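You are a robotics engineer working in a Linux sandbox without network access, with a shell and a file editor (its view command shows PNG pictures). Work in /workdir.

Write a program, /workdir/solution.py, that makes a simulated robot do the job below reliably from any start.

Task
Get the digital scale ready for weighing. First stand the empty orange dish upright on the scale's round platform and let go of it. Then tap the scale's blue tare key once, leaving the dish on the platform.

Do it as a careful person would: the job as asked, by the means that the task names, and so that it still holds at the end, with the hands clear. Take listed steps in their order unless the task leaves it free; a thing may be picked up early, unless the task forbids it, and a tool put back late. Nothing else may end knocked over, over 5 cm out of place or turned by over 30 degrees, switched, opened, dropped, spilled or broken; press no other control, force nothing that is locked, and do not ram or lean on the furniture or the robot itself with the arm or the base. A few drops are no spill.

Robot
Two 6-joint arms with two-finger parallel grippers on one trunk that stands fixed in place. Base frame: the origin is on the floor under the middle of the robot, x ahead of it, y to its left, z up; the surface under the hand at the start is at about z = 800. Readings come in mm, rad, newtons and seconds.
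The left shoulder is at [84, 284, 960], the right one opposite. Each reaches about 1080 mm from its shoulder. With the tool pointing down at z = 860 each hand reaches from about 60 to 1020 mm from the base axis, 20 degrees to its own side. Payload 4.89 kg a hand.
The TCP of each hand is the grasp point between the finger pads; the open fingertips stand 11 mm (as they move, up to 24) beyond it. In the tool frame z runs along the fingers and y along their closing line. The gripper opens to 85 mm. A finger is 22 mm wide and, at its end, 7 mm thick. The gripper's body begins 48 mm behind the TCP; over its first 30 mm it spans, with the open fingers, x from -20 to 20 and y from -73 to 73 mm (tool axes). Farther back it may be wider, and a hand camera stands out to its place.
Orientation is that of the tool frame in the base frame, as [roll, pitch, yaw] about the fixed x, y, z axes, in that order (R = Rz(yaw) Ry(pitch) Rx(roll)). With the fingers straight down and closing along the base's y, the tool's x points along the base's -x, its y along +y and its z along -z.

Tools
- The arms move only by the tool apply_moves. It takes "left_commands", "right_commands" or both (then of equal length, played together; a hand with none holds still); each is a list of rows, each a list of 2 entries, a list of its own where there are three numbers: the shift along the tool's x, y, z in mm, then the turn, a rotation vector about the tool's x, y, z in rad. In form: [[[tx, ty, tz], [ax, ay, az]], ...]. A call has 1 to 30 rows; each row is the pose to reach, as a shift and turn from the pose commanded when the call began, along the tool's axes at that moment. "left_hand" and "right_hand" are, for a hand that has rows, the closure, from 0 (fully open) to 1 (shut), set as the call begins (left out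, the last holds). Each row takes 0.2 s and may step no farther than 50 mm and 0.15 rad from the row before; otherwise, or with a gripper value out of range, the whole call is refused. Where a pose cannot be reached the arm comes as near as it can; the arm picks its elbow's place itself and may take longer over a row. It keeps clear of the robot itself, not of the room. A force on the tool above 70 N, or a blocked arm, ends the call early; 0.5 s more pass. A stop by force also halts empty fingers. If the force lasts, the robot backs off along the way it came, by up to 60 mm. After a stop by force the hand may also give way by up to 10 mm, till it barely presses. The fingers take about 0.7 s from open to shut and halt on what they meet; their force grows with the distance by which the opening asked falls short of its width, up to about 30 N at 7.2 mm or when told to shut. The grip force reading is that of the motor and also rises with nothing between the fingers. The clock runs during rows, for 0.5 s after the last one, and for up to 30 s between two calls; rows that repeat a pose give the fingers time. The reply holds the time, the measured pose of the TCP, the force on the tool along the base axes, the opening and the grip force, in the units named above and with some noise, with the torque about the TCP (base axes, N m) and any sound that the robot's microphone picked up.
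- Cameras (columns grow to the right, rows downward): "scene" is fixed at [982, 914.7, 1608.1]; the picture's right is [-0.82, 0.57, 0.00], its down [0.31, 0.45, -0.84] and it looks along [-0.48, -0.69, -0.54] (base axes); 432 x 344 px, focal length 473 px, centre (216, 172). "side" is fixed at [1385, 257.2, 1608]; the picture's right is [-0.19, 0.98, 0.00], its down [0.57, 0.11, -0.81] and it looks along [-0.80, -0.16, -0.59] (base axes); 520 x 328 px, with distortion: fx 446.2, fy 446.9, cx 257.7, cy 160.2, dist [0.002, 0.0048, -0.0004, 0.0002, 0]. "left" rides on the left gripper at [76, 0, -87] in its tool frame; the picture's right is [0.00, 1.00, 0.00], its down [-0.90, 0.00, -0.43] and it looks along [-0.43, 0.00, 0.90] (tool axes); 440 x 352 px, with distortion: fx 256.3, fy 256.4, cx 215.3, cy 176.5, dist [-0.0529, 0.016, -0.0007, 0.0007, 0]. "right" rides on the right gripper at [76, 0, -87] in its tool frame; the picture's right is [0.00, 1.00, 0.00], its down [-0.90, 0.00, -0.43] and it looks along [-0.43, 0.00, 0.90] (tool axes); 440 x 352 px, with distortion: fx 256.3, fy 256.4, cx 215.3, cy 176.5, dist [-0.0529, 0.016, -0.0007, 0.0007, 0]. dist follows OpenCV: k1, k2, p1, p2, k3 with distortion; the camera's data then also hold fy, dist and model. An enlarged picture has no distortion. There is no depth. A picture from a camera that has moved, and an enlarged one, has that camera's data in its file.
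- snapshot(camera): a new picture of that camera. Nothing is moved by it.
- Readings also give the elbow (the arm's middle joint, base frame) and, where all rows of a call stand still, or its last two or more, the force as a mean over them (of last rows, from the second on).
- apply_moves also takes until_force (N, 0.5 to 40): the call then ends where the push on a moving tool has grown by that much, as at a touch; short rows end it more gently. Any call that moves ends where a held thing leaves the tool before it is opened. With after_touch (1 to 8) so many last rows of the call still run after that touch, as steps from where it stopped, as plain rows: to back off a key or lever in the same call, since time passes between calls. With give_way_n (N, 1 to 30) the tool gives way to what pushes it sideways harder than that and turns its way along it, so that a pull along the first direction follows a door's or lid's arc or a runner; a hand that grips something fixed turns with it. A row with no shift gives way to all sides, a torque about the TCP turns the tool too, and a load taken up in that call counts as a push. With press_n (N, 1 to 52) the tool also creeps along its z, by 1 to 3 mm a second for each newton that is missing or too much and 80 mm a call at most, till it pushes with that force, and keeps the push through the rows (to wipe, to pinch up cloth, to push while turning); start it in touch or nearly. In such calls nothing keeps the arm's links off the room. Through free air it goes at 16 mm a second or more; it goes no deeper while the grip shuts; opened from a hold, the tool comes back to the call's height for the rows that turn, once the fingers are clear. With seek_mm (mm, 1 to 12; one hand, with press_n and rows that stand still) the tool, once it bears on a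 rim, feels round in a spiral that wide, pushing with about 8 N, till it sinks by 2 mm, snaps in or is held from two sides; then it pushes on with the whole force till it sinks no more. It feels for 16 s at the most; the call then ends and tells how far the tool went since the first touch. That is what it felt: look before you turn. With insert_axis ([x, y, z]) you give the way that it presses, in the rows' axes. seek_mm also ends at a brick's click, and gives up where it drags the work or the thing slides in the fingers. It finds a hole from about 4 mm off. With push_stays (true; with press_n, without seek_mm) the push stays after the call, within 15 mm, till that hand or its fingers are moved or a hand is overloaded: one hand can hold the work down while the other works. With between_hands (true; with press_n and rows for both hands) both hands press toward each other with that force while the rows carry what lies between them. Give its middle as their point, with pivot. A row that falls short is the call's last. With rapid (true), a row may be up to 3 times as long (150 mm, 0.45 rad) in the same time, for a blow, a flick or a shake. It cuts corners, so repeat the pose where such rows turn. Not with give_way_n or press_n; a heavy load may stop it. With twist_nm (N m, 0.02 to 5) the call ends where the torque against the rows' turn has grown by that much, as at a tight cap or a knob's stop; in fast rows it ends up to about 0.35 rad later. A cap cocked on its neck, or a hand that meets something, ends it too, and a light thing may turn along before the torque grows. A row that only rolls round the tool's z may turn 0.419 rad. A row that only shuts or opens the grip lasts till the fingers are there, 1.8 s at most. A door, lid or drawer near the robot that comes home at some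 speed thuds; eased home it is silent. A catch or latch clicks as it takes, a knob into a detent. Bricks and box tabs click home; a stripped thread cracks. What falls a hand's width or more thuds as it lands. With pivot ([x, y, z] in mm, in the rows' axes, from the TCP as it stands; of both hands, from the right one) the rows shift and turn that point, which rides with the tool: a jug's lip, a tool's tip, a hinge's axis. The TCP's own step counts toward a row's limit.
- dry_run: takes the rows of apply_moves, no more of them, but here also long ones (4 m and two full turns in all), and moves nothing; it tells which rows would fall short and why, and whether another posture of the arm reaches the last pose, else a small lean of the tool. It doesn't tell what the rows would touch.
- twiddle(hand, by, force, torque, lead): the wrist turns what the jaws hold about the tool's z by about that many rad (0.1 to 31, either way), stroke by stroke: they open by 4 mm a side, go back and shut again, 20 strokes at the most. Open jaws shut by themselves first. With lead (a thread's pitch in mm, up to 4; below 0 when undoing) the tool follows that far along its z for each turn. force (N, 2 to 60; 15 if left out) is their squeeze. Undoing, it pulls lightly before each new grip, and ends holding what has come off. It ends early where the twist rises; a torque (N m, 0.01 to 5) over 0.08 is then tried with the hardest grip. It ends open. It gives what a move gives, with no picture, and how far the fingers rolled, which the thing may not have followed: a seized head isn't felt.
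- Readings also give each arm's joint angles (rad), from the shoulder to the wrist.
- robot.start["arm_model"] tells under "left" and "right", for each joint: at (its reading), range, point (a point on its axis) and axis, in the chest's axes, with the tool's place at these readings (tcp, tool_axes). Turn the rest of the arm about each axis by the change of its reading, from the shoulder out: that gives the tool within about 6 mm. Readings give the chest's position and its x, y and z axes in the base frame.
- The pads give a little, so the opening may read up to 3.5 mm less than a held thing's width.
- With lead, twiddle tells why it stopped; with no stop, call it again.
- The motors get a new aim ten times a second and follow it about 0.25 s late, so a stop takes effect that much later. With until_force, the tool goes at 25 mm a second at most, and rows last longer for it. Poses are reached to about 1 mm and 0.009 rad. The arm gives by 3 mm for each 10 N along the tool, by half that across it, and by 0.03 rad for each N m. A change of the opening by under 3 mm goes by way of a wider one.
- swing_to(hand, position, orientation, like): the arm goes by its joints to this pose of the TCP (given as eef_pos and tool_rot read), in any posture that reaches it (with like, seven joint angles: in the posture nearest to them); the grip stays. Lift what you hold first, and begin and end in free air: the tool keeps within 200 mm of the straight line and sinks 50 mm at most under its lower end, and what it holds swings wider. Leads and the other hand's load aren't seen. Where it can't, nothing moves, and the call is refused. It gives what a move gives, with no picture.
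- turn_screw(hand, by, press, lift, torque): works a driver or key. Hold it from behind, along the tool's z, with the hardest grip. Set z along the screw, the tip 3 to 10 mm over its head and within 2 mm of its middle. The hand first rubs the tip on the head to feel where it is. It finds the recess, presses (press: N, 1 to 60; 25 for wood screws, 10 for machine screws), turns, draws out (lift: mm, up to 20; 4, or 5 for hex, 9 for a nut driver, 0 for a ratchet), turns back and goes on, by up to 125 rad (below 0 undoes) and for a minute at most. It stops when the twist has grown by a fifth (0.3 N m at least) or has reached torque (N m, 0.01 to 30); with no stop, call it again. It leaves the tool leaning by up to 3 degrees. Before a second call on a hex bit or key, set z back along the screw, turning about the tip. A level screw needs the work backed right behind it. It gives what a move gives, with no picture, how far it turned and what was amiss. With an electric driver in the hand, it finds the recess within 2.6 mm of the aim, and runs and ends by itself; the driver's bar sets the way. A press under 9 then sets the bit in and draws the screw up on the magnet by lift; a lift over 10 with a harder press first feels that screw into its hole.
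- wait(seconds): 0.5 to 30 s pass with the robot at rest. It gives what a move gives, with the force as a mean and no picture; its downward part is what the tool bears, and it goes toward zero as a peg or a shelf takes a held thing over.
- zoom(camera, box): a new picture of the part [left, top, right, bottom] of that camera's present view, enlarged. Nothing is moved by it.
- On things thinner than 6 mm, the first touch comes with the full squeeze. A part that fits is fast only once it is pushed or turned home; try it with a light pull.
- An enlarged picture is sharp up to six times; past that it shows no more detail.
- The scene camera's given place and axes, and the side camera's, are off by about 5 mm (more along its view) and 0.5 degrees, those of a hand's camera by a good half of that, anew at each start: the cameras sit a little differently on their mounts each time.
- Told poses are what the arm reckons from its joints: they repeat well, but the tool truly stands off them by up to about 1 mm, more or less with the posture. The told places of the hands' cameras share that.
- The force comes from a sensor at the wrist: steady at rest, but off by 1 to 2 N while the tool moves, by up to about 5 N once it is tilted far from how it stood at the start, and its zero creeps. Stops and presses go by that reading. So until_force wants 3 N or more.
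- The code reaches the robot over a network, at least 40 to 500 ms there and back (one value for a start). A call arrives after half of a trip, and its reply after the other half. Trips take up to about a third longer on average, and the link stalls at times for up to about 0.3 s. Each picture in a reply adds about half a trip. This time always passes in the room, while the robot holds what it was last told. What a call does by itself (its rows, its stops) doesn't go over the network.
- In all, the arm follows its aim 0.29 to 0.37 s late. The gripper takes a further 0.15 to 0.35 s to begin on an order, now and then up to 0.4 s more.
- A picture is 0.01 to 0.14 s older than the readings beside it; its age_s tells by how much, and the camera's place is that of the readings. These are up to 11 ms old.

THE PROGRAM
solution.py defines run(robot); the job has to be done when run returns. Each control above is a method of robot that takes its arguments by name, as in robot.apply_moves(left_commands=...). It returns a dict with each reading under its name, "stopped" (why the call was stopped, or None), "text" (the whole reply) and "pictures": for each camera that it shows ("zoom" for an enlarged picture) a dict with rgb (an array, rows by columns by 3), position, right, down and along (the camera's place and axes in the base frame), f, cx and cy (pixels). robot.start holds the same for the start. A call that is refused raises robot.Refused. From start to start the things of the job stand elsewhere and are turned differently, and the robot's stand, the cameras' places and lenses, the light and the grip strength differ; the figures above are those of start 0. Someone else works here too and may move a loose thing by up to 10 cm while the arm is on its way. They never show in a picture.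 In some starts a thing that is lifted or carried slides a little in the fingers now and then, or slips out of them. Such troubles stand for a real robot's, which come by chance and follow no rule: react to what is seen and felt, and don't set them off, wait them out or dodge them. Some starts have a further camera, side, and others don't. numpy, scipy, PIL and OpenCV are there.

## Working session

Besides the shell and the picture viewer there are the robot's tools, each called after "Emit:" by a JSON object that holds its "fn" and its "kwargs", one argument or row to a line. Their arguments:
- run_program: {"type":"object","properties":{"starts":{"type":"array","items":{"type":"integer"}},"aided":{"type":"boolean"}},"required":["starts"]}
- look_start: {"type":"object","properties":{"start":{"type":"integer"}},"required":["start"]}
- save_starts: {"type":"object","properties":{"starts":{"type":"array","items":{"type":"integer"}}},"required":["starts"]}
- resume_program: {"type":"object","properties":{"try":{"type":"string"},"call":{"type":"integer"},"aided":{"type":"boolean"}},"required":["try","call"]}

Start 0 reads:
clock: 0.0
left_eef_pos: [556.6, 370.5, 1098.7]
left_tool_rot: [-3.142, 0.0, 3.139]
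left_force: [0.0, 0.0, 0.0]
left_moment: [0.0, 0.0, 0.0]
left_grip_width: 85.1
left_grip_force: 0.1
left_joint angles: [-0.173, -0.021, 0.0, 1.705, 1.684, 1.571, -0.175]
left_elbow: [52.0, 412.0, 1385.0]
right_eef_pos: [606.9, -197.7, 1044.0]
right_tool_rot: [-3.142, -0.002, -3.141]
right_force: [0.0, 0.0, 0.0]
right_moment: [0.0, 0.0, 0.0]
right_grip_width: 85.1
right_grip_force: 0.0
right_joint angles: [0.157, 0.222, 0.0, 1.576, 1.796, 1.571, 0.157]
right_elbow: [150.9, -399.1, 1375.1]
chest position: [0.1, -0.1, 960.0]
chest axes: [[1.0, -0.0002, 0.0], [0.0002, 1.0, 0.0], [0.0, 0.0, 1.0]]
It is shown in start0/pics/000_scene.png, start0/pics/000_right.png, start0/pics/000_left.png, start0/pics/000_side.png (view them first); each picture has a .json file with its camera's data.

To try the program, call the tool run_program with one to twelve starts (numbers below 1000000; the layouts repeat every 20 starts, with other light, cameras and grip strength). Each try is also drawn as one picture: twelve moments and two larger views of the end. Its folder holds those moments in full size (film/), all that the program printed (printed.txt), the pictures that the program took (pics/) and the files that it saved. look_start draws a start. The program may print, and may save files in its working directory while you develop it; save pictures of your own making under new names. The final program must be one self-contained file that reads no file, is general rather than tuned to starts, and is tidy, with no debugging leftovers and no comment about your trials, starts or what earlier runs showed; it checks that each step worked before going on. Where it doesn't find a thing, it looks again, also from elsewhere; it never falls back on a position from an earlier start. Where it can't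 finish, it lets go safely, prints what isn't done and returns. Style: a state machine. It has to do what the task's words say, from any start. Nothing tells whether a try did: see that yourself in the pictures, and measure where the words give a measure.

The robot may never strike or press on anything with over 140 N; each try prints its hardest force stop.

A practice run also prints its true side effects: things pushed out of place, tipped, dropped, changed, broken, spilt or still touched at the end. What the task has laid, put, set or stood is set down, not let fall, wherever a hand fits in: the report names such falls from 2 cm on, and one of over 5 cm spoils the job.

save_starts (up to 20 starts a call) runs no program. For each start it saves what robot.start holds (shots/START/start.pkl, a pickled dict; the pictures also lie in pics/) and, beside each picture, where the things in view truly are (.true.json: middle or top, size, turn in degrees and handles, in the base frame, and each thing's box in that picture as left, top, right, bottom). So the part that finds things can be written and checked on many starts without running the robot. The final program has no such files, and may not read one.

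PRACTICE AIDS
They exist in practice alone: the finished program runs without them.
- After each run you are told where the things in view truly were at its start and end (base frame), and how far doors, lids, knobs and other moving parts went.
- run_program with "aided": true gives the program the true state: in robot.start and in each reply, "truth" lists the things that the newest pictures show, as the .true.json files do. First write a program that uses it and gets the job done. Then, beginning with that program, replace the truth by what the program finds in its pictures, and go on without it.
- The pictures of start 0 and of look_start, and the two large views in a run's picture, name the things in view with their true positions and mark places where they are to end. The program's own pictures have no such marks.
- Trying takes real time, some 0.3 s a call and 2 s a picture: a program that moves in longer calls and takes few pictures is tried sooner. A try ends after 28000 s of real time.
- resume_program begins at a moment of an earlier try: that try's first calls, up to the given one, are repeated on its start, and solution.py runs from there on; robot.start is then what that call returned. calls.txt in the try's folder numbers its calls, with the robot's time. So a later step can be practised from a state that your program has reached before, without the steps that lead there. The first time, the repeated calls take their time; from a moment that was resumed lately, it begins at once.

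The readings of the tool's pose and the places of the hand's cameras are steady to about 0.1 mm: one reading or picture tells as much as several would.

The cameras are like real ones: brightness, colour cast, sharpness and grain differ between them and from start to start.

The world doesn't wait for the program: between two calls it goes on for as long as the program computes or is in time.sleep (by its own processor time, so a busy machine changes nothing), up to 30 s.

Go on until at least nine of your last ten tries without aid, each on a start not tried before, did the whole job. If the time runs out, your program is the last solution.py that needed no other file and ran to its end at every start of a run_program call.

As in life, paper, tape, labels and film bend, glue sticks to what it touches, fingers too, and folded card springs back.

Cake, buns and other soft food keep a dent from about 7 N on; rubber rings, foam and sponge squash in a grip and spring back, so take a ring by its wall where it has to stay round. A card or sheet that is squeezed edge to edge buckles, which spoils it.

```bash
cd /workdir; ls -laR . | head -50; cat start0/pics/*.json
```

```text
.:
total 16
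drwxr-xr-x  4 agent agent 4096 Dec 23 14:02 .
drwxr-xr-x 22 root  root  4096 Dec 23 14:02 ..
drwxr-xr-x  2 agent agent 4096 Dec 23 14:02 pics
drwxr-xr-x  3 agent agent 4096 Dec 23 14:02 start0

./pics:
total 8
drwxr-xr-x 2 agent agent 4096 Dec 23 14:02 .
drwxr-xr-x 4 agent agent 4096 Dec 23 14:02 ..

./start0:
total 12
drwxr-xr-x 3 agent agent 4096 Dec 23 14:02 .
drwxr-xr-x 4 agent agent 4096 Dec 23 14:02 ..
drwxr-xr-x 2 agent agent 4096 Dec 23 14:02 pics

./start0/pics:
total 1020
drwxr-xr-x 2 agent agent   4096 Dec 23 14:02 .
drwxr-xr-x 3 agent agent   4096 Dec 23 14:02 ..
-rw-r--r-- 1 agent agent    270 Jan  1  1970 000_left.json
-rw-r--r-- 1 agent agent 214636 Jan  1  1970 000_left.png
-rw-r--r-- 1 agent agent    272 Jan  1  1970 000_right.json
-rw-r--r-- 1 agent agent 235560 Jan  1  1970 000_right.png
-rw-r--r-- 1 agent agent    193 Jan  1  1970 000_scene.json
-rw-r--r-- 1 agent agent 294298 Jan  1  1970 000_scene.png
-rw-r--r-- 1 agent agent    273 Jan  1  1970 000_side.json
-rw-r--r-- 1 agent agent 267915 Jan  1  1970 000_side.png
{"position": [479.3, 371.4, 1184.8], "right": [0.0017, 1.0, 0.0012], "down": [0.9022, -0.002, 0.4314], "along": [0.4314, 0.0003, -0.9022], "f": 256.3, "cx": 215.3, "cy": 176.5, "fy": 256.4, "dist": [-0.0529, 0.016, -0.0007, 0.0007, 0], "model": "radial", "age_s": 0.031}{"position": [530.9, -197.6, 1130.5], "right": [0.0012, 1.0, 0.0014], "down": [0.9031, -0.0017, 0.4292], "along": [0.4292, 0.0007, -0.9032], "f": 256.3, "cx": 215.3, "cy": 176.5, "fy": 256.4, "dist": [-0.0529, 0.016, -0.0007, 0.0007, 0], "model": "radial", "age_s": 0.047}{"position": [982.0, 914.7, 1608.1], "right": [-0.8195, 0.573, 0.0], "down": [0.3111, 0.445, -0.8397], "along": [-0.4812, -0.6882, -0.543], "f": 472.6, "cx": 216.0, "cy": 172.0, "age_s": 0.031}{"position":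 [1385.0, 257.2, 1608.0], "right": [-0.1942, 0.981, 0.0], "down": [0.5742, 0.1137, -0.8108], "along": [-0.7953, -0.1574, -0.5854], "f": 446.2, "cx": 257.7, "cy": 160.2, "fy": 446.9, "dist": [0.002, 0.0048, -0.0004, 0.0002, 0], "model": "radial", "age_s": 0.046}
```

View /workdir/start0/pics/000_scene.png

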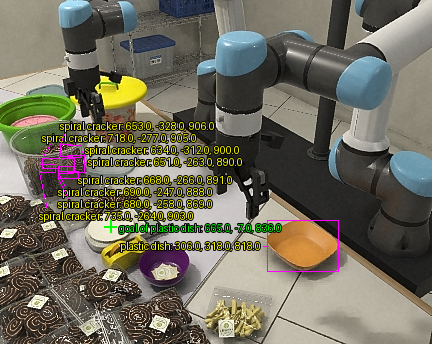

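View /workdir/start0/pics/000_right.png

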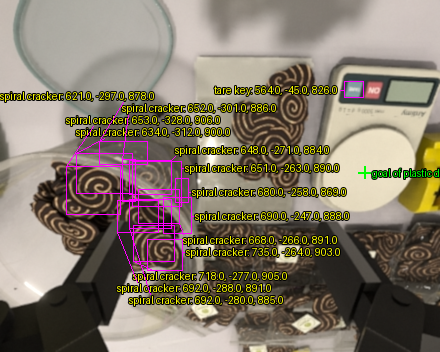

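View /workdir/start0/pics/000_left.png

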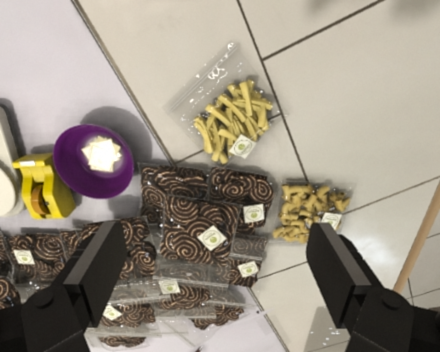

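View /workdir/start0/pics/000_side.png

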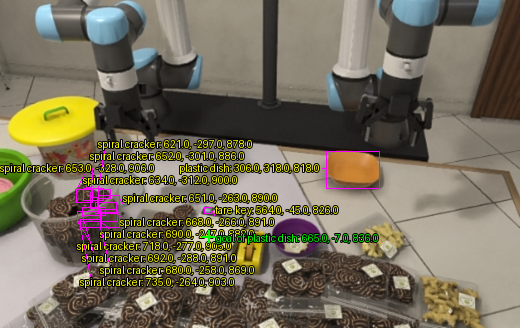

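Emit:
{"fn": "save_starts", "kwargs": {
  "starts": [0,1,2,3,4,5,6,7,8,9,10,11,12,13,14,15,16,17,18,19]
}}

```text
shots/0: start.pkl, pics/000_scene.true.json, pics/000_right.true.json, pics/000_left.true.json, pics/000_side.true.json
shots/1: start.pkl, pics/000_scene.true.json, pics/000_right.true.json, pics/000_left.true.json, pics/000_side.true.json
shots/2: start.pkl, pics/000_scene.true.json, pics/000_right.true.json, pics/000_left.true.json, pics/000_side.true.json
shots/3: start.pkl, pics/000_scene.true.json, pics/000_right.true.json, pics/000_left.true.json, pics/000_side.true.json
shots/4: start.pkl, pics/000_scene.true.json, pics/000_right.true.json, pics/000_left.true.json, pics/000_side.true.json
shots/5: start.pkl, pics/000_scene.true.json, pics/000_right.true.json, pics/000_left.true.json, pics/000_side.true.json
shots/6: start.pkl, pics/000_scene.true.json, pics/000_right.true.json, pics/000_left.true.json, pics/000_side.true.json
shots/7: start.pkl, pics/000_scene.true.json, pics/000_right.true.json, pics/000_left.true.json, pics/000_side.true.json
shots/8: start.pkl, pics/000_scene.true.json, pics/000_right.true.json, pics/000_left.true.json, pics/000_side.true.json
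shots/9: start.pkl, pics/000_scene.true.json, pics/000_right.true.json, pics/000_left.true.json, pics/000_side.true.json
shots/10: start.pkl, pics/000_scene.true.json, pics/000_right.true.json, pics/000_left.true.json, pics/000_side.true.json
shots/11: start.pkl, pics/000_scene.true.json, pics/000_right.true.json, pics/000_left.true.json, pics/000_side.true.json
shots/12: start.pkl, pics/000_scene.true.json, pics/000_right.true.json, pics/000_left.true.json, pics/000_side.true.json
shots/13: start.pkl, pics/000_scene.true.json, pics/000_right.true.json, pics/000_left.true.json, pics/000_side.true.json
shots/14: start.pkl, pics/000_scene.true.json, pics/000_right.true.json, pics/000_left.true.json, pics/000_side.true.json
shots/15: start.pkl, pics/000_scene.true.json, pics/000_right.true.json, pics/000_left.true.json, pics/000_side.true.json
shots/16: start.pkl, pics/000_scene.true.json, pics/000_right.true.json, pics/000_left.true.json, pics/000_side.true.json
shots/17: start.pkl, pics/000_scene.true.json, pics/000_right.true.json, pics/000_left.true.json, pics/000_side.true.json
shots/18: start.pkl, pics/000_scene.true.json, pics/000_right.true.json, pics/000_left.true.json, pics/000_side.true.json
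shots/19: start.pkl, pics/000_scene.true.json, pics/000_right.true.json, pics/000_left.true.json, pics/000_side.true.json
```

```bash
cd /workdir; ls -R shots/0 shots/1; cat shots/0/pics/*.true.json; python -c "
import pickle
d=pickle.load(open('shots/0/start.pkl','rb'))
for k,v in d.items():
    if k=='pictures':
        for c,p in v.items(): print(c,{a:(b if a!='rgb' else b.shape) for a,b in p.items()})
    else: print(k,repr(v))
"; nproc; free -g
```

```text
shots/0:
pics
start.pkl

shots/0/pics:
000_left.json
000_left.png
000_left.true.json
000_right.json
000_right.png
000_right.true.json
000_scene.json
000_scene.png
000_scene.true.json
000_side.json
000_side.png
000_side.true.json

shots/1:
pics
start.pkl

shots/1/pics:
000_left.json
000_left.png
000_left.true.json
000_right.json
000_right.png
000_right.true.json
000_scene.json
000_scene.png
000_scene.true.json
000_side.json
000_side.png
000_side.true.json
{"time_s": 0.0, "things": [{"name": "plastic dish", "centre": [306.0, 318.0, 818.0], "size": [150.0, 149.0, 36.0], "yaw": 94.0, "tilt": 0, "foot_top_z": [800.0, 836.0]}, {"name": "scale platform", "top": [665.0, -7.0, 836.0], "size": [110.0, 110.0], "yaw": -90.0}, {"name": "tare key", "centre": [564.0, -45.0, 826.0], "handles": [[564.0, -45.0, 828.0]], "moves": "slides", "axis": [0.0, 0.0, -1.0], "now": -0.0, "shut_open": [0.0, 2.0]}, {"name": "spiral cracker", "centre": [651.0, -263.0, 890.0], "size": [55.0, 44.0, 5.0], "yaw": 90.0, "tilt": 38, "foot_top_z": [867.0, 913.0]}, {"name": "spiral cracker", "centre": [668.0, -266.0, 891.0], "size": [55.0, 40.0, 6.0], "yaw": -31.0, "tilt": 142, "foot_top_z": [868.0, 914.0]}, {"name": "spiral cracker", "centre": [648.0, -271.0, 884.0], "size": [52.0, 39.0, 6.0], "yaw": -81.0, "tilt": 35, "foot_top_z": [866.0, 902.0]},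 {"name": "spiral cracker", "centre": [690.0, -247.0, 888.0], "size": [52.0, 39.0, 6.0], "yaw": 111.0, "tilt": 128, "foot_top_z": [861.0, 916.0]}, {"name": "spiral cracker", "centre": [634.0, -312.0, 900.0], "size": [52.0, 39.0, 6.0], "yaw": -104.0, "tilt": 28, "foot_top_z": [882.0, 917.0]}, {"name": "spiral cracker", "centre": [718.0, -277.0, 905.0], "size": [55.0, 40.0, 6.0], "yaw": -84.0, "tilt": 165, "foot_top_z": [896.0, 915.0]}, {"name": "spiral cracker", "centre": [653.0, -328.0, 906.0], "size": [58.0, 37.0, 5.0], "yaw": -138.0, "tilt": 152, "foot_top_z": [895.0, 917.0]}, {"name": "spiral cracker", "centre": [652.0, -301.0, 886.0], "size": [52.0, 39.0, 6.0], "yaw": -38.0, "tilt": 167, "foot_top_z": [876.0, 895.0]}, {"name": "spiral cracker", "centre": [621.0, -297.0, 878.0], "size": [55.0, 40.0, 6.0], "yaw": -118.0, "tilt": 131, "foot_top_z": [860.0, 896.0]}, {"name": "spiral cracker", "centre": [692.0, -288.0, 891.0], "size": [57.0, 41.0, 5.0], "yaw": 124.0, "tilt": 6, "foot_top_z": [885.0, 897.0]}, {"name": "spiral cracker", "centre": [692.0, -280.0, 885.0], "size": [55.0, 44.0, 5.0], "yaw": -37.0, "tilt": 175, "foot_top_z": [880.0, 890.0]}, {"name": "spiral cracker", "centre": [680.0, -258.0, 869.0], "size": [55.0, 44.0, 5.0], "yaw": 157.0, "tilt": 9, "foot_top_z": [861.0, 876.0]}, {"name": "spiral cracker", "centre": [735.0, -264.0, 903.0], "size": [50.0, 41.0, 7.0], "yaw": -120.0, "tilt": 165, "foot_top_z": [892.0, 913.0]}]}{"time_s": 0.0, "things": [{"name": "plastic dish", "centre": [306.0, 318.0, 818.0], "size": [150.0, 149.0, 36.0], "yaw": 94.0, "tilt": 0, "foot_top_z": [800.0, 836.0]}, {"name": "scale platform", "top": [665.0, -7.0, 836.0], "size": [110.0, 110.0], "yaw": -90.0}, {"name": "tare key", "centre": [564.0, -45.0, 826.0], "handles": [[564.0, -45.0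, 828.0]], "moves": "slides", "axis": [0.0, 0.0, -1.0], "now": -0.0, "shut_open": [0.0, 2.0], "box": [344, 81, 363, 97]}, {"name": "spiral cracker", "centre": [651.0, -263.0, 890.0], "size": [55.0, 44.0, 5.0], "yaw": 90.0, "tilt": 38, "foot_top_z": [867.0, 913.0], "box": [132, 161, 181, 206]}, {"name": "spiral cracker", "centre": [668.0, -266.0, 891.0], "size": [55.0, 40.0, 6.0], "yaw": -31.0, "tilt": 142, "foot_top_z": [868.0, 914.0], "box": [138, 189, 179, 223]}, {"name": "spiral cracker", "centre": [648.0, -271.0, 884.0], "size": [52.0, 39.0, 6.0], "yaw": -81.0, "tilt": 35, "foot_top_z": [866.0, 902.0], "box": [129, 160, 171, 194]}, {"name": "spiral cracker", "centre": [690.0, -247.0, 888.0], "size": [52.0, 39.0, 6.0], "yaw": 111.0, "tilt": 128, "foot_top_z": [861.0, 916.0], "box": [163, 197, 191, 233]}, {"name": "spiral cracker", "centre": [634.0, -312.0, 900.0], "size": [52.0, 39.0, 6.0], "yaw": -104.0, "tilt": 28, "foot_top_z": [882.0, 917.0], "box": [76, 153, 132, 193]}, {"name": "spiral cracker", "centre": [718.0, -277.0, 905.0], "size": [55.0, 40.0, 6.0], "yaw": -84.0, "tilt": 165, "foot_top_z": [896.0, 915.0], "box": [133, 225, 174, 261]}, {"name": "spiral cracker", "centre": [653.0, -328.0, 906.0], "size": [58.0, 37.0, 5.0], "yaw": -138.0, "tilt": 152, "foot_top_z": [895.0, 917.0], "box": [66, 166, 120, 214]}, {"name": "spiral cracker", "centre": [652.0, -301.0, 886.0], "size": [52.0, 39.0, 6.0], "yaw": -38.0, "tilt": 167, "foot_top_z": [876.0, 895.0], "box": [122, 159, 135, 201]}, {"name": "spiral cracker", "centre": [621.0, -297.0, 878.0], "size": [55.0, 40.0, 6.0], "yaw": -118.0, "tilt": 131, "foot_top_z": [860.0, 896.0], "box": [99, 141, 147, 164]}, {"name": "spiral cracker", "centre": [692.0, -288.0, 891.0], "size": [57.0, 41.0, 5.0], "yaw": 124.0, "tilt":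 6, "foot_top_z": [885.0, 897.0], "box": [117, 200, 158, 232]}, {"name": "spiral cracker", "centre": [692.0, -280.0, 885.0], "size": [55.0, 44.0, 5.0], "yaw": -37.0, "tilt": 175, "foot_top_z": [880.0, 890.0], "box": [129, 199, 171, 228]}, {"name": "spiral cracker", "centre": [680.0, -258.0, 869.0], "size": [55.0, 44.0, 5.0], "yaw": 157.0, "tilt": 9, "foot_top_z": [861.0, 876.0], "box": [175, 178, 188, 202]}, {"name": "spiral cracker", "centre": [735.0, -264.0, 903.0], "size": [50.0, 41.0, 7.0], "yaw": -120.0, "tilt": 165, "foot_top_z": [892.0, 913.0], "box": [147, 239, 182, 270]}]}{"time_s": 0.0, "things": [{"name": "plastic dish", "centre": [306.0, 318.0, 818.0], "size": [150.0, 149.0, 36.0], "yaw": 94.0, "tilt": 0, "foot_top_z": [800.0, 836.0], "box": [267, 220, 338, 271]}, {"name": "scale platform", "top": [665.0, -7.0, 836.0], "size": [110.0, 110.0], "yaw": -90.0}, {"name": "tare key", "centre": [564.0, -45.0, 826.0], "handles": [[564.0, -45.0, 828.0]], "moves": "slides", "axis": [0.0, 0.0, -1.0], "now": -0.0, "shut_open": [0.0, 2.0]}, {"name": "spiral cracker", "centre": [651.0, -263.0, 890.0], "size": [55.0, 44.0, 5.0], "yaw": 90.0, "tilt": 38, "foot_top_z": [867.0, 913.0], "box": [67, 155, 84, 172]}, {"name": "spiral cracker", "centre": [668.0, -266.0, 891.0], "size": [55.0, 40.0, 6.0], "yaw": -31.0, "tilt": 142, "foot_top_z": [868.0, 914.0], "box": [61, 158, 74, 171]}, {"name": "spiral cracker", "centre": [648.0, -271.0, 884.0], "size": [52.0, 39.0, 6.0], "yaw": -81.0, "tilt": 35, "foot_top_z": [866.0, 902.0]}, {"name": "spiral cracker", "centre": [690.0, -247.0, 888.0], "size": [52.0, 39.0, 6.0], "yaw": 111.0, "tilt": 128, "foot_top_z": [861.0, 916.0], "box": [58, 166, 73, 173]}, {"name": "spiral cracker", "centre": [634.0, -312.0, 900.0], "size": [52.0, 39.0, 6.0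], "yaw": -104.0, "tilt": 28, "foot_top_z": [882.0, 917.0], "box": [67, 145, 81, 157]}, {"name": "spiral cracker", "centre": [718.0, -277.0, 905.0], "size": [55.0, 40.0, 6.0], "yaw": -84.0, "tilt": 165, "foot_top_z": [896.0, 915.0], "box": [42, 158, 59, 168]}, {"name": "spiral cracker", "centre": [653.0, -328.0, 906.0], "size": [58.0, 37.0, 5.0], "yaw": -138.0, "tilt": 152, "foot_top_z": [895.0, 917.0], "box": [60, 144, 71, 156]}, {"name": "spiral cracker", "centre": [652.0, -301.0, 886.0], "size": [52.0, 39.0, 6.0], "yaw": -38.0, "tilt": 167, "foot_top_z": [876.0, 895.0]}, {"name": "spiral cracker", "centre": [621.0, -297.0, 878.0], "size": [55.0, 40.0, 6.0], "yaw": -118.0, "tilt": 131, "foot_top_z": [860.0, 896.0]}, {"name": "spiral cracker", "centre": [692.0, -288.0, 891.0], "size": [57.0, 41.0, 5.0], "yaw": 124.0, "tilt": 6, "foot_top_z": [885.0, 897.0]}, {"name": "spiral cracker", "centre": [692.0, -280.0, 885.0], "size": [55.0, 44.0, 5.0], "yaw": -37.0, "tilt": 175, "foot_top_z": [880.0, 890.0]}, {"name": "spiral cracker", "centre": [680.0, -258.0, 869.0], "size": [55.0, 44.0, 5.0], "yaw": 157.0, "tilt": 9, "foot_top_z": [861.0, 876.0], "box": [58, 171, 78, 178]}, {"name": "spiral cracker", "centre": [735.0, -264.0, 903.0], "size": [50.0, 41.0, 7.0], "yaw": -120.0, "tilt": 165, "foot_top_z": [892.0, 913.0], "box": [39, 164, 55, 172]}]}{"time_s": 0.0, "things": [{"name": "plastic dish", "centre": [306.0, 318.0, 818.0], "size": [150.0, 149.0, 36.0], "yaw": 94.0, "tilt": 0, "foot_top_z": [800.0, 836.0], "box": [326, 151, 379, 188]}, {"name": "scale platform", "top": [665.0, -7.0, 836.0], "size": [110.0, 110.0], "yaw": -90.0}, {"name": "tare key", "centre": [564.0, -45.0, 826.0], "handles": [[564.0, -45.0, 828.0]], "moves": "slides", "axis": [0.0, 0.0, -1.0], "now": -0.0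, "shut_open": [0.0, 2.0], "box": [204, 207, 211, 213]}, {"name": "spiral cracker", "centre": [651.0, -263.0, 890.0], "size": [55.0, 44.0, 5.0], "yaw": 90.0, "tilt": 38, "foot_top_z": [867.0, 913.0], "box": [98, 195, 119, 212]}, {"name": "spiral cracker", "centre": [668.0, -266.0, 891.0], "size": [55.0, 40.0, 6.0], "yaw": -31.0, "tilt": 142, "foot_top_z": [868.0, 914.0], "box": [95, 202, 116, 213]}, {"name": "spiral cracker", "centre": [648.0, -271.0, 884.0], "size": [52.0, 39.0, 6.0], "yaw": -81.0, "tilt": 35, "foot_top_z": [866.0, 902.0]}, {"name": "spiral cracker", "centre": [690.0, -247.0, 888.0], "size": [52.0, 39.0, 6.0], "yaw": 111.0, "tilt": 128, "foot_top_z": [861.0, 916.0], "box": [100, 209, 117, 221]}, {"name": "spiral cracker", "centre": [634.0, -312.0, 900.0], "size": [52.0, 39.0, 6.0], "yaw": -104.0, "tilt": 28, "foot_top_z": [882.0, 917.0], "box": [83, 188, 103, 200]}, {"name": "spiral cracker", "centre": [718.0, -277.0, 905.0], "size": [55.0, 40.0, 6.0], "yaw": -84.0, "tilt": 165, "foot_top_z": [896.0, 915.0], "box": [77, 211, 101, 221]}, {"name": "spiral cracker", "centre": [653.0, -328.0, 906.0], "size": [58.0, 37.0, 5.0], "yaw": -138.0, "tilt": 152, "foot_top_z": [895.0, 917.0], "box": [76, 189, 92, 202]}, {"name": "spiral cracker", "centre": [652.0, -301.0, 886.0], "size": [52.0, 39.0, 6.0], "yaw": -38.0, "tilt": 167, "foot_top_z": [876.0, 895.0], "box": [90, 197, 97, 208]}, {"name": "spiral cracker", "centre": [621.0, -297.0, 878.0], "size": [55.0, 40.0, 6.0], "yaw": -118.0, "tilt": 131, "foot_top_z": [860.0, 896.0], "box": [98, 189, 110, 198]}, {"name": "spiral cracker", "centre": [692.0, -288.0, 891.0], "size": [57.0, 41.0, 5.0], "yaw": 124.0, "tilt": 6, "foot_top_z": [885.0, 897.0], "box": [82, 207, 105, 215]}, {"name": "spiral cracker", "centre":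 [692.0, -280.0, 885.0], "size": [55.0, 44.0, 5.0], "yaw": -37.0, "tilt": 175, "foot_top_z": [880.0, 890.0]}, {"name": "spiral cracker", "centre": [680.0, -258.0, 869.0], "size": [55.0, 44.0, 5.0], "yaw": 157.0, "tilt": 9, "foot_top_z": [861.0, 876.0], "box": [100, 212, 119, 227]}, {"name": "spiral cracker", "centre": [735.0, -264.0, 903.0], "size": [50.0, 41.0, 7.0], "yaw": -120.0, "tilt": 165, "foot_top_z": [892.0, 913.0], "box": [80, 219, 101, 227]}]}stopped None
text 'clock: 0.0\nleft_eef_pos: [556.6, 370.5, 1098.7]\nleft_tool_rot: [-3.142, 0.0, 3.139]\nleft_force: [0.0, 0.0, 0.0]\nleft_moment: [0.0, 0.0, 0.0]\nleft_grip_width: 85.1\nleft_grip_force: 0.1\nleft_joint angles: [-0.173, -0.021, 0.0, 1.705, 1.684, 1.571, -0.175]\nleft_elbow: [52.0, 412.0, 1385.0]\nright_eef_pos: [606.9, -197.7, 1044.0]\nright_tool_rot: [-3.142, -0.002, -3.141]\nright_force: [0.0, 0.0, 0.0]\nright_moment: [0.0, 0.0, 0.0]\nright_grip_width: 85.1\nright_grip_force: 0.0\nright_joint angles: [0.157, 0.222, 0.0, 1.576, 1.796, 1.571, 0.157]\nright_elbow: [150.9, -399.1, 1375.1]\nchest position: [0.1, -0.1, 960.0]\nchest axes: [[1.0, -0.0002, 0.0], [0.0002, 1.0, 0.0], [0.0, 0.0, 1.0]]'
clock 0.0
left_eef_pos [556.6, 370.5, 1098.7]
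left_tool_rot [-3.142, 0.0, 3.139]
left_force [0.0, 0.0, 0.0]
left_moment [0.0, 0.0, 0.0]
left_grip_width 85.1
left_grip_force 0.1
left_joint angles [-0.173, -0.021, 0.0, 1.705, 1.684, 1.571, -0.175]
left_elbow [52.0, 412.0, 1385.0]
right_eef_pos [606.9, -197.7, 1044.0]
right_tool_rot [-3.142, -0.002, -3.141]
right_force [0.0, 0.0, 0.0]
right_moment [0.0, 0.0, 0.0]
right_grip_width 85.1
right_grip_force 0.0
right_joint angles [0.157, 0.222, 0.0, 1.576, 1.796, 1.571, 0.157]
right_elbow [150.9, -399.1, 1375.1]
chest position [0.1, -0.1, 960.0]
chest axes [[1.0, -0.0002, 0.0], [0.0002, 1.0, 0.0], [0.0, 0.0, 1.0]]
scene {'position': array([ 982. ,  914.7, 1608.1]), 'right': array([-0.8195,  0.573 ,  0.    ]), 'down': array([ 0.3111,  0.445 , -0.8397]), 'along': array([-0.4812, -0.6882, -0.543 ]), 'f': 472.6, 'cx': 216.0, 'cy': 172.0, 'age_s': 0.031, 'rgb': (344, 432, 3)}
right {'position': array([ 530.9, -197.6, 1130.5]), 'right': array([0.0012, 1.    , 0.0014]), 'down': array([ 0.9031, -0.0017,  0.4292]), 'along': array([ 4.292e-01,  7.000e-04, -9.032e-01]), 'f': 256.3, 'cx': 215.3, 'cy': 176.5, 'fy': 256.4, 'dist': array([-0.0529,  0.016 , -0.0007,  0.0007,  0.    ]), 'model': 'radial', 'age_s': 0.047, 'rgb': (352, 440, 3)}
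left {'position': array([ 479.3,  371.4, 1184.8]), 'right': array([0.0017, 1.    , 0.0012]), 'down': array([ 0.9022, -0.002 ,  0.4314]), 'along': array([ 4.314e-01,  3.000e-04, -9.022e-01]), 'f': 256.3, 'cx': 215.3, 'cy': 176.5, 'fy': 256.4, 'dist': array([-0.0529,  0.016 , -0.0007,  0.0007,  0.    ]), 'model': 'radial', 'age_s': 0.031, 'rgb': (352, 440, 3)}
side {'position': array([1385. ,  257.2, 1608. ]), 'right': array([-0.1942,  0.981 ,  0.    ]), 'down': array([ 0.5742,  0.1137, -0.8108]), 'along': array([-0.7953, -0.1574, -0.5854]), 'f': 446.2, 'cx': 257.7, 'cy': 160.2, 'fy': 446.9, 'dist': array([ 0.002 ,  0.0048, -0.0004,  0.0002,  0.    ]), 'model': 'radial', 'age_s': 0.046, 'rgb': (328, 520, 3)}
arm_model {'left': {'at': [-0.17296, -0.02129, 0.0, 1.70466, 1.68389, 1.57062, -0.17383], 'range': [[-2.96706, 2.96706], [-1.65806, 1.95477], [0.0, 0.0], [0.03491, 2.86234], [-1.15192, 4.76475], [-2.96706, 2.96706], [-3.05433, 3.05433]], 'point': [[60.0, 420.0, 0.0], [83.8, 284.1, 0.0], [83.8, 284.1, 0.0], [52.3, 411.5, 424.9], [436.0, 478.6, 380.8], [457.9, 353.5, 380.8], [556.4, 370.7, 280.9]], 'axis': [[0.0, 0.0, -1.0], [-0.1722, 0.9851, 0.0], [0.0, 0.0, 0.0], [-0.1722, 0.9851, 0.0], [0.1722, -0.9851, 0.0], [0.9851, 0.1722, 0.0005], [-0.0005, 0.0, 1.0]], 'slides': [False, False, False, False, False, False, False], 'tcp': [556.5, 370.7, 138.8], 'tool_axes': [[-1.0, 0.0009, -0.0005], [0.0009, 1.0, 0.0], [0.0005, 0.0, -1.0]]}, 'right': {'at': [0.15708, 0.22166, 0.0, 1.57673, 1.79664, 1.57045, 0.1576], 'range': [[-2.96706, 2.96706], [-1.65806, 1.95477], [0.0, 0.0], [0.03491, 2.86234], [-1.15192, 4.76475], [-2.96706, 2.96706], [-3.05433, 3.05433]], 'point': [[60.0, -420.0, 0.0], [38.4, -283.7, 0.0], [38.4, -283.7, 0.0], [151.2, -398.5, 414.6], [528.4, -338.8, 326.2], [508.5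, -213.3, 326.2], [607.1, -197.7, 226.0]], 'axis': [[0.0, 0.0, 1.0], [-0.1564, 0.9877, 0.0], [0.0, 0.0, 0.0], [-0.1564, 0.9877, 0.0], [0.1564, -0.9877, 0.0], [-0.9877, -0.1564, 0.0017], [-0.0018, 0.0, -1.0]], 'slides': [False, False, False, False, False, False, False], 'tcp': [606.9, -197.7, 84.0], 'tool_axes': [[-1.0, 0.0006, 0.0018], [0.0006, 1.0, 0.0], [-0.0018, 0.0, -1.0]]}}
2
               total        used        free      shared  buff/cache   available
Mem:               3           0           3           0           0           3
Swap:              0           0           0
```

```bash
cd /workdir; mkdir -p dev; cat > dev/summ.py <<'E'
import pickle,json,sys,glob,numpy as np,cv2
from PIL import Image
for s in range(20):
    d=pickle.load(open(f'shots/{s}/start.pkl','rb'))
    T=json.load(open(f'shots/{s}/pics/000_scene.true.json'))['things']
    o=[]
    for t in T:
        if 'cracker' in t['name']: continue
        o.append((t['name'][:7],t.get('centre',t.get('top')),t.get('size'),t.get('yaw'),t.get('tilt')))
    print(s,o,'L',d['left_eef_pos'],d['left_tool_rot'][2],'R',d['right_eef_pos'],d['right_tool_rot'][2],d['chest position'],d['scene']['position'],d['scene']['rgb'].shape,d['left']['rgb'].shape,'side' in d)
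for cam in ['scene','side','left','right']:
  for h in range(2):
    ims=[]
    for s in range(h*10,h*10+10):
        d=pickle.load(open(f'shots/{s}/start.pkl','rb'))
        c=np.zeros((400,540,3),np.uint8)
        if cam in d:
            r=d[cam]['rgb'][:400,:540]; c[:r.shape[0],:r.shape[1]]=r
        cv2.putText(c,str(s),(5,25),0,1,(255,0,0),2)
        ims.append(c)
    ims+= [ims[0]*0]*2
    Image.fromarray(np.vstack([np.hstack(ims[i*3:i*3+3]) for i in range(4)])).save(f'dev/m_{cam}{h}.png')
E
python dev/summ.py
```

```text
Traceback (most recent call last):
  File "/workdir/dev/summ.py", line 10, in <module>
    print(s,o,'L',d['left_eef_pos'],d['left_tool_rot'][2],'R',d['right_eef_pos'],d['right_tool_rot'][2],d['chest position'],d['scene']['position'],d['scene']['rgb'].shape,d['left']['rgb'].shape,'side' in d)
                                                                                                                            ~^^^^^^^^^
KeyError: 'scene'
```

View /workdir/dev/m_scene0.png

```text
The path /workdir/dev/m_scene0.png does not exist. Please provide a valid path.
```

View /workdir/dev/m_scene1.png

```text
The path /workdir/dev/m_scene1.png does not exist. Please provide a valid path.
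```

```bash
cd /workdir; sed -i "s/d=pickle.load(open(f'shots\/{s}\/start.pkl','rb'))/&; d.update(d['pictures'])/" dev/summ.py; python dev/summ.py
```

```text
0 [('plastic', [306.0, 318.0, 818.0], [150.0, 149.0, 36.0], 94.0, 0), ('scale p', [665.0, -7.0, 836.0], [110.0, 110.0], -90.0, None), ('tare ke', [564.0, -45.0, 826.0], None, None, None)] L [556.6, 370.5, 1098.7] 3.139 R [606.9, -197.7, 1044.0] -3.141 [0.1, -0.1, 960.0] [ 982.   914.7 1608.1] (344, 432, 3) (352, 440, 3) True
1 [('plastic', [250.0, 17.0, 818.0], [150.0, 149.0, 36.0], -8.0, 0), ('scale p', [665.0, -57.0, 836.0], [110.0, 110.0], -90.0, None), ('tare ke', [564.0, -95.0, 826.0], None, None, None), ('label b', [623.0, 143.0, 822.0], [117.0, 117.0, 44.0], -90.0, 0), ('snack l', [627.0, 141.0, 810.0], [32.0, 32.0, 0.0], -112.0, 0), ('label b', [627.0, 141.0, 810.0], [36.0, 36.0, 0.0], -112.0, 0)] L [646.8, 143.8, 1012.1] -3.141 R [657.1, -289.9, 1083.3] 3.141 [-0.0, 0.3, 960.1] [1050.5  -43.6 1450.4] (344, 432, 3) (352, 440, 3) True
2 [('plastic', [379.0, 16.0, 818.0], [150.0, 149.0, 36.0], -97.0, 0), ('scale p', [665.0, -57.0, 836.0], [110.0, 110.0], -90.0, None), ('tare ke', [564.0, -95.0, 826.0], None, None, None), ('label b', [623.0, 143.0, 822.0], [117.0, 117.0, 44.0], -90.0, 0), ('snack l', [616.0, 147.0, 809.0], [32.0, 32.0, 0.0], -80.0, 0), ('label b', [616.0, 147.0, 809.0], [36.0, 36.0, 0.0], -80.0, 0), ('snack l', [627.0, 141.0, 810.0], [32.0, 32.0, 0.0], -112.0, 0), ('label b', [615.0, 149.0, 808.0], [36.0, 36.0, 0.0], -30.0, 180)] L [622.0, 203.5, 1082.1] 3.14 R [514.8, -221.6, 1101.3] 3.142 [-0.0, 0.1, 960.0] [1042.4  140.9 1442.7] (344, 432, 3) (352, 440, 3) True
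3 [('plastic', [328.0, 26.0, 818.0], [150.0, 149.0, 36.0], -179.0, 0), ('scale p', [715.0, -107.0, 836.0], [110.0, 110.0], -90.0, None), ('tare ke', [614.0, -146.0, 826.0], None, None, None), ('label b', [673.0, 93.0, 822.0], [117.0, 117.0, 44.0], -90.0, 0), ('snack l', [666.0, 97.0, 809.0], [32.0, 32.0, 0.0], -80.0, 0), ('label b', [665.0, 99.0, 808.0], [36.0, 36.0, 0.0], -30.0, 180), ('label b', [666.0, 97.0, 809.0], [36.0, 36.0, 0.0], -80.0, 0), ('snack l', [671.0, 85.0, 809.0], [32.0, 32.0, 0.0], -65.0, 0), ('label b', [671.0, 85.0, 808.0], [36.0, 36.0, 0.0], -65.0, 0), ('snack l', [677.0, 91.0, 810.0], [32.0, 32.0, 0.0], -112.0, 0), ('label b', [677.0, 91.0, 810.0], [36.0, 36.0, 0.0], -112.0, 0), ('label b', [681.0, 89.0, 807.0], [36.0, 36.0, 0.0], -98.0, 0)] L [543.4, 138.2, 1024.1] 3.138 R [546.4, -351.9, 1100.8] 3.141 [0.1, -0.0, 960.1] [ 918.3 -534.2 1510.4] (344, 432, 3) (352, 440, 3) True
4 [('plastic', [285.0, 222.0, 818.0], [150.0, 149.0, 36.0], 79.0, 0), ('scale p', [665.0, -7.0, 836.0], [110.0, 110.0], -90.0, None), ('tare ke', [564.0, -45.0, 826.0], None, None, None)] L [509.5, 234.6, 1079.4] 3.14 R [603.2, -157.6, 1088.7] -3.141 [0.1, 0.0, 959.9] [1159.2  769.6 1547.1] (344, 432, 3) (352, 440, 3) True
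5 [('plastic', [450.0, -83.0, 818.0], [150.0, 149.0, 36.0], 130.0, 0), ('scale p', [715.0, -7.0, 836.0], [110.0, 110.0], -90.0, None), ('tare ke', [614.0, -45.0, 826.0], None, None, None), ('see-thr', [563.0, -341.0, 806.0], [161.0, 161.0, 13.0], -42.0, 0), ('bucket ', [472.0, -522.0, 981.0], [259.0, 259.0, 42.0], -90.0, 0)] L [649.6, 284.8, 1088.0] 3.14 R [516.4, -307.5, 1019.5] -3.142 [-0.0, 0.1, 959.9] [ 992.8    3.6 1598.1] (344, 432, 3) (352, 440, 3) True
6 [('plastic', [263.0, 86.0, 818.0], [150.0, 149.0, 36.0], -99.0, 0), ('scale p', [665.0, -7.0, 836.0], [110.0, 110.0], -90.0, None), ('tare ke', [564.0, -45.0, 826.0], None, None, None)] L [504.1, 245.9, 1070.8] -3.142 R [526.0, -193.3, 1089.6] 3.142 [0.0, -0.1, 960.2] [1052.8  -57.2 1446.5] (344, 432, 3) (352, 440, 3) True
7 [('plastic', [322.0, -77.0, 818.0], [150.0, 149.0, 36.0], 134.0, 0), ('scale p', [665.0, -107.0, 836.0], [110.0, 110.0], -90.0, None), ('tare ke', [564.0, -145.0, 826.0], None, None, None), ('label b', [622.0, 93.0, 822.0], [117.0, 117.0, 44.0], -90.0, 0), ('snack l', [615.0, 97.0, 809.0], [32.0, 32.0, 0.0], -80.0, 0), ('label b', [615.0, 97.0, 809.0], [36.0, 36.0, 0.0], -80.0, 0), ('label b', [614.0, 99.0, 808.0], [36.0, 36.0, 0.0], -30.0, 180), ('snack l', [626.0, 91.0, 810.0], [32.0, 32.0, 0.0], -112.0, 0), ('label b', [626.0, 91.0, 810.0], [36.0, 36.0, 0.0], -112.0, 0), ('snack l', [620.0, 85.0, 809.0], [32.0, 32.0, 0.0], -65.0, 0), ('label b', [620.0, 85.0, 808.0], [36.0, 36.0, 0.0], -65.0, 0), ('snack l', [630.0, 89.0, 808.0], [32.0, 32.0, 0.0], -98.0, 0)] L [603.4, 139.8, 1026.0] -3.141 R [512.2, -402.0, 1065.8] 3.141 [-0.2, -0.0, 960.1] [ 841.2   66.9 1613.4] (344, 432, 3) (352, 440, 3) True
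8 [('plastic', [301.0, 9.0, 818.0], [150.0, 149.0, 36.0], -56.0, 0), ('scale p', [665.0, -107.0, 836.0], [110.0, 110.0], -90.0, None), ('tare ke', [564.0, -145.0, 826.0], None, None, None), ('label b', [623.0, 93.0, 822.0], [117.0, 117.0, 44.0], -90.0, 0), ('cheese ', [552.0, 284.0, 813.0], [126.0, 127.0, 26.0], 132.0, 0), ('snack l', [616.0, 97.0, 809.0], [32.0, 32.0, 0.0], -80.0, 0), ('label b', [615.0, 99.0, 808.0], [36.0, 36.0, 0.0], -30.0, 180), ('label b', [616.0, 97.0, 809.0], [36.0, 36.0, 0.0], -80.0, 0), ('snack l', [627.0, 91.0, 810.0], [32.0, 32.0, 0.0], -112.0, 0), ('label b', [627.0, 91.0, 810.0], [36.0, 36.0, 0.0], -112.0, 0), ('label b', [619.0, 98.0, 806.0], [36.0, 36.0, 0.0], -55.0, 0), ('snack l', [631.0, 89.0, 808.0], [32.0, 32.0, 0.0], -98.0, 0)] L [657.2, 217.8, 1053.4] 3.142 R [498.1, -256.8, 1120.9] 3.141 [0.1, -0.0, 959.9] [1012.7 -393.6 1381.7] (344, 432, 3) (352, 440, 3) True
9 [('plastic', [399.0, 27.0, 818.0], [150.0, 149.0, 36.0], -134.0, 0), ('scale p', [715.0, -107.0, 836.0], [110.0, 110.0], -90.0, None), ('tare ke', [614.0, -145.0, 826.0], None, None, None)] L [528.2, 186.3, 1079.6] 3.141 R [532.1, -301.5, 1021.8] 3.142 [0.0, 0.0, 960.1] [ 961.2 -356.1 1525.7] (344, 432, 3) (352, 440, 3) True
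10 [('plastic', [392.0, 87.0, 818.0], [150.0, 149.0, 36.0], -100.0, 0), ('scale p', [665.0, -107.0, 836.0], [110.0, 110.0], -90.0, None), ('tare ke', [564.0, -145.0, 826.0], None, None, None)] L [545.5, 129.1, 1109.6] 3.142 R [573.9, -329.1, 1101.2] 3.14 [-0.2, -0.0, 960.0] [ 322.9  608.3 1388.4] (344, 432, 3) (352, 440, 3) True
11 [('plastic', [405.0, 38.0, 818.0], [150.0, 149.0, 36.0], -2.0, 0), ('scale p', [665.0, -7.0, 836.0], [110.0, 110.0], -90.0, None), ('tare ke', [564.0, -45.0, 826.0], None, None, None)] L [641.7, 299.9, 1094.7] -3.142 R [553.7, -271.0, 1097.5] -3.141 [0.1, -0.1, 960.0] [ 974.4 -436.3 1395.1] (344, 432, 3) (352, 440, 3) True
12 [('plastic', [344.0, 185.0, 818.0], [150.0, 149.0, 36.0], -107.0, 0), ('scale p', [665.0, -57.0, 836.0], [110.0, 110.0], -90.0, None), ('tare ke', [564.0, -95.0, 826.0], None, None, None)] L [664.1, 270.2, 1090.3] 3.141 R [682.6, -322.9, 1012.5] 3.142 [-0.0, 0.1, 960.0] [1039.4 -250.5 1505.4] (344, 432, 3) (352, 440, 3) True
13 [('plastic', [347.0, -122.0, 818.0], [150.0, 149.0, 36.0], 86.0, 0), ('scale p', [715.0, -57.0, 836.0], [110.0, 110.0], -90.0, None), ('tare ke', [614.0, -96.0, 826.0], None, None, None), ('bucket ', [472.0, -572.0, 981.0], [259.0, 259.0, 42.0], -90.0, 0), ('label b', [673.0, 143.0, 822.0], [117.0, 117.0, 44.0], -90.0, 0), ('snack l', [666.0, 147.0, 809.0], [32.0, 32.0, 0.0], -80.0, 0), ('label b', [666.0, 147.0, 809.0], [36.0, 36.0, 0.0], -80.0, 0), ('label b', [665.0, 149.0, 808.0], [36.0, 36.0, 0.0], -30.0, 180), ('snack l', [671.0, 135.0, 809.0], [32.0, 32.0, 0.0], -65.0, 0), ('label b', [671.0, 135.0, 808.0], [36.0, 36.0, 0.0], -65.0, 0), ('snack l', [677.0, 141.0, 810.0], [32.0, 32.0, 0.0], -112.0, 0), ('label b', [677.0, 141.0, 810.0], [36.0, 36.0, 0.0], -112.0, 0)] L [539.7, 151.2, 1024.0]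 3.141 R [517.0, -394.6, 1073.9] 3.141 [-0.2, -0.0, 959.9] [ 919.   387.1 1377.9] (344, 432, 3) (352, 440, 3) True
14 [('plastic', [270.0, 240.0, 818.0], [150.0, 149.0, 36.0], 126.0, 0), ('scale p', [665.0, -57.0, 836.0], [110.0, 110.0], -90.0, None), ('tare ke', [564.0, -95.0, 826.0], None, None, None), ('cheese ', [552.0, 334.0, 813.0], [126.0, 127.0, 26.0], 132.0, 0)] L [607.4, 375.4, 1069.7] 3.141 R [583.6, -205.2, 1109.8] -3.142 [0.0, 0.0, 959.8] [1105.1  116.  1443.3] (344, 432, 3) (352, 440, 3) True
15 [('plastic', [441.0, 75.0, 818.0], [150.0, 149.0, 36.0], -10.0, 0), ('scale p', [665.0, -107.0, 836.0], [110.0, 110.0], -90.0, None), ('tare ke', [564.0, -145.0, 826.0], None, None, None)] L [643.9, 185.7, 1013.6] -3.141 R [642.6, -350.9, 1014.0] -3.142 [-0.1, 0.0, 960.1] [ 904.2  130.7 1584.2] (344, 432, 3) (352, 440, 3) True
16 [('plastic', [424.0, 128.0, 818.0], [150.0, 149.0, 36.0], 89.0, 0), ('scale p', [665.0, -7.0, 836.0], [110.0, 110.0], -90.0, None), ('tare ke', [564.0, -45.0, 826.0], None, None, None)] L [642.0, 257.4, 1023.3] -3.141 R [640.0, -269.8, 1025.6] 3.14 [0.1, 0.1, 960.0] [1029.7  -84.2 1484.5] (344, 432, 3) (352, 440, 3) True
17 [('plastic', [290.0, 79.0, 818.0], [150.0, 149.0, 36.0], -138.0, 0), ('scale p', [665.0, -107.0, 836.0], [110.0, 110.0], -90.0, None), ('tare ke', [564.0, -145.0, 826.0], None, None, None), ('label b', [623.0, 93.0, 822.0], [117.0, 117.0, 44.0], -90.0, 0), ('label b', [615.0, 99.0, 808.0], [36.0, 36.0, 0.0], -30.0, 180), ('snack l', [616.0, 97.0, 809.0], [32.0, 32.0, 0.0], -80.0, 0), ('label b', [616.0, 97.0, 809.0], [36.0, 36.0, 0.0], -80.0, 0), ('snack l', [627.0, 91.0, 810.0], [32.0, 32.0, 0.0], -112.0, 0), ('cheese ', [552.0, 284.0, 813.0], [126.0, 127.0, 26.0], 132.0, 0), ('label b', [627.0, 91.0, 810.0], [36.0, 36.0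, 0.0], -112.0, 0), ('snack l', [621.0, 85.0, 809.0], [32.0, 32.0, 0.0], -65.0, 0), ('label b', [621.0, 85.0, 808.0], [36.0, 36.0, 0.0], -65.0, 0), ('label b', [631.0, 89.0, 807.0], [36.0, 36.0, 0.0], -98.0, 0)] L [533.3, 172.6, 1016.4] -3.142 R [562.2, -267.5, 1113.8] 3.141 [0.1, -0.2, 959.9] [1147.9 -468.  1767.8] (344, 432, 3) (352, 440, 3) True
18 [('plastic', [295.0, 39.0, 818.0], [150.0, 149.0, 36.0], 142.0, 0), ('scale p', [665.0, -7.0, 836.0], [110.0, 110.0], -90.0, None), ('tare ke', [564.0, -45.0, 826.0], None, None, None)] L [581.6, 247.9, 1058.8] -3.141 R [643.2, -207.1, 1063.3] -3.141 [0.1, -0.1, 959.9] [ 242.  -666.2 1402.8] (344, 432, 3) (352, 440, 3) True
19 [('plastic', [303.0, 82.0, 818.0], [150.0, 149.0, 36.0], -100.0, 0), ('scale p', [665.0, -107.0, 836.0], [110.0, 110.0], -90.0, None), ('tare ke', [564.0, -145.0, 826.0], None, None, None), ('label b', [623.0, 93.0, 822.0], [117.0, 117.0, 44.0], -90.0, 0), ('snack l', [616.0, 97.0, 809.0], [32.0, 32.0, 0.0], -80.0, 0), ('label b', [616.0, 97.0, 809.0], [36.0, 36.0, 0.0], -80.0, 0), ('label b', [615.0, 99.0, 808.0], [36.0, 36.0, 0.0], -30.0, 180), ('snack l', [627.0, 91.0, 810.0], [32.0, 32.0, 0.0], -112.0, 0), ('label b', [627.0, 91.0, 810.0], [36.0, 36.0, 0.0], -112.0, 0), ('snack l', [621.0, 85.0, 809.0], [32.0, 32.0, 0.0], -65.0, 0), ('snack l', [631.0, 89.0, 808.0], [32.0, 32.0, 0.0], -98.0, 0), ('label b', [621.0, 85.0, 808.0], [36.0, 36.0, 0.0], -65.0, 0), ('label b', [631.0, 89.0, 807.0], [36.0, 36.0, 0.0], -98.0, 0)] L [616.4, 167.2, 1033.8] 3.142 R [552.0, -246.0, 1084.4] 3.141 [-0.1, -0.0, 960.0] [ 949.2 -321.7 1513.3] (344, 432, 3) (352, 440, 3) True
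```

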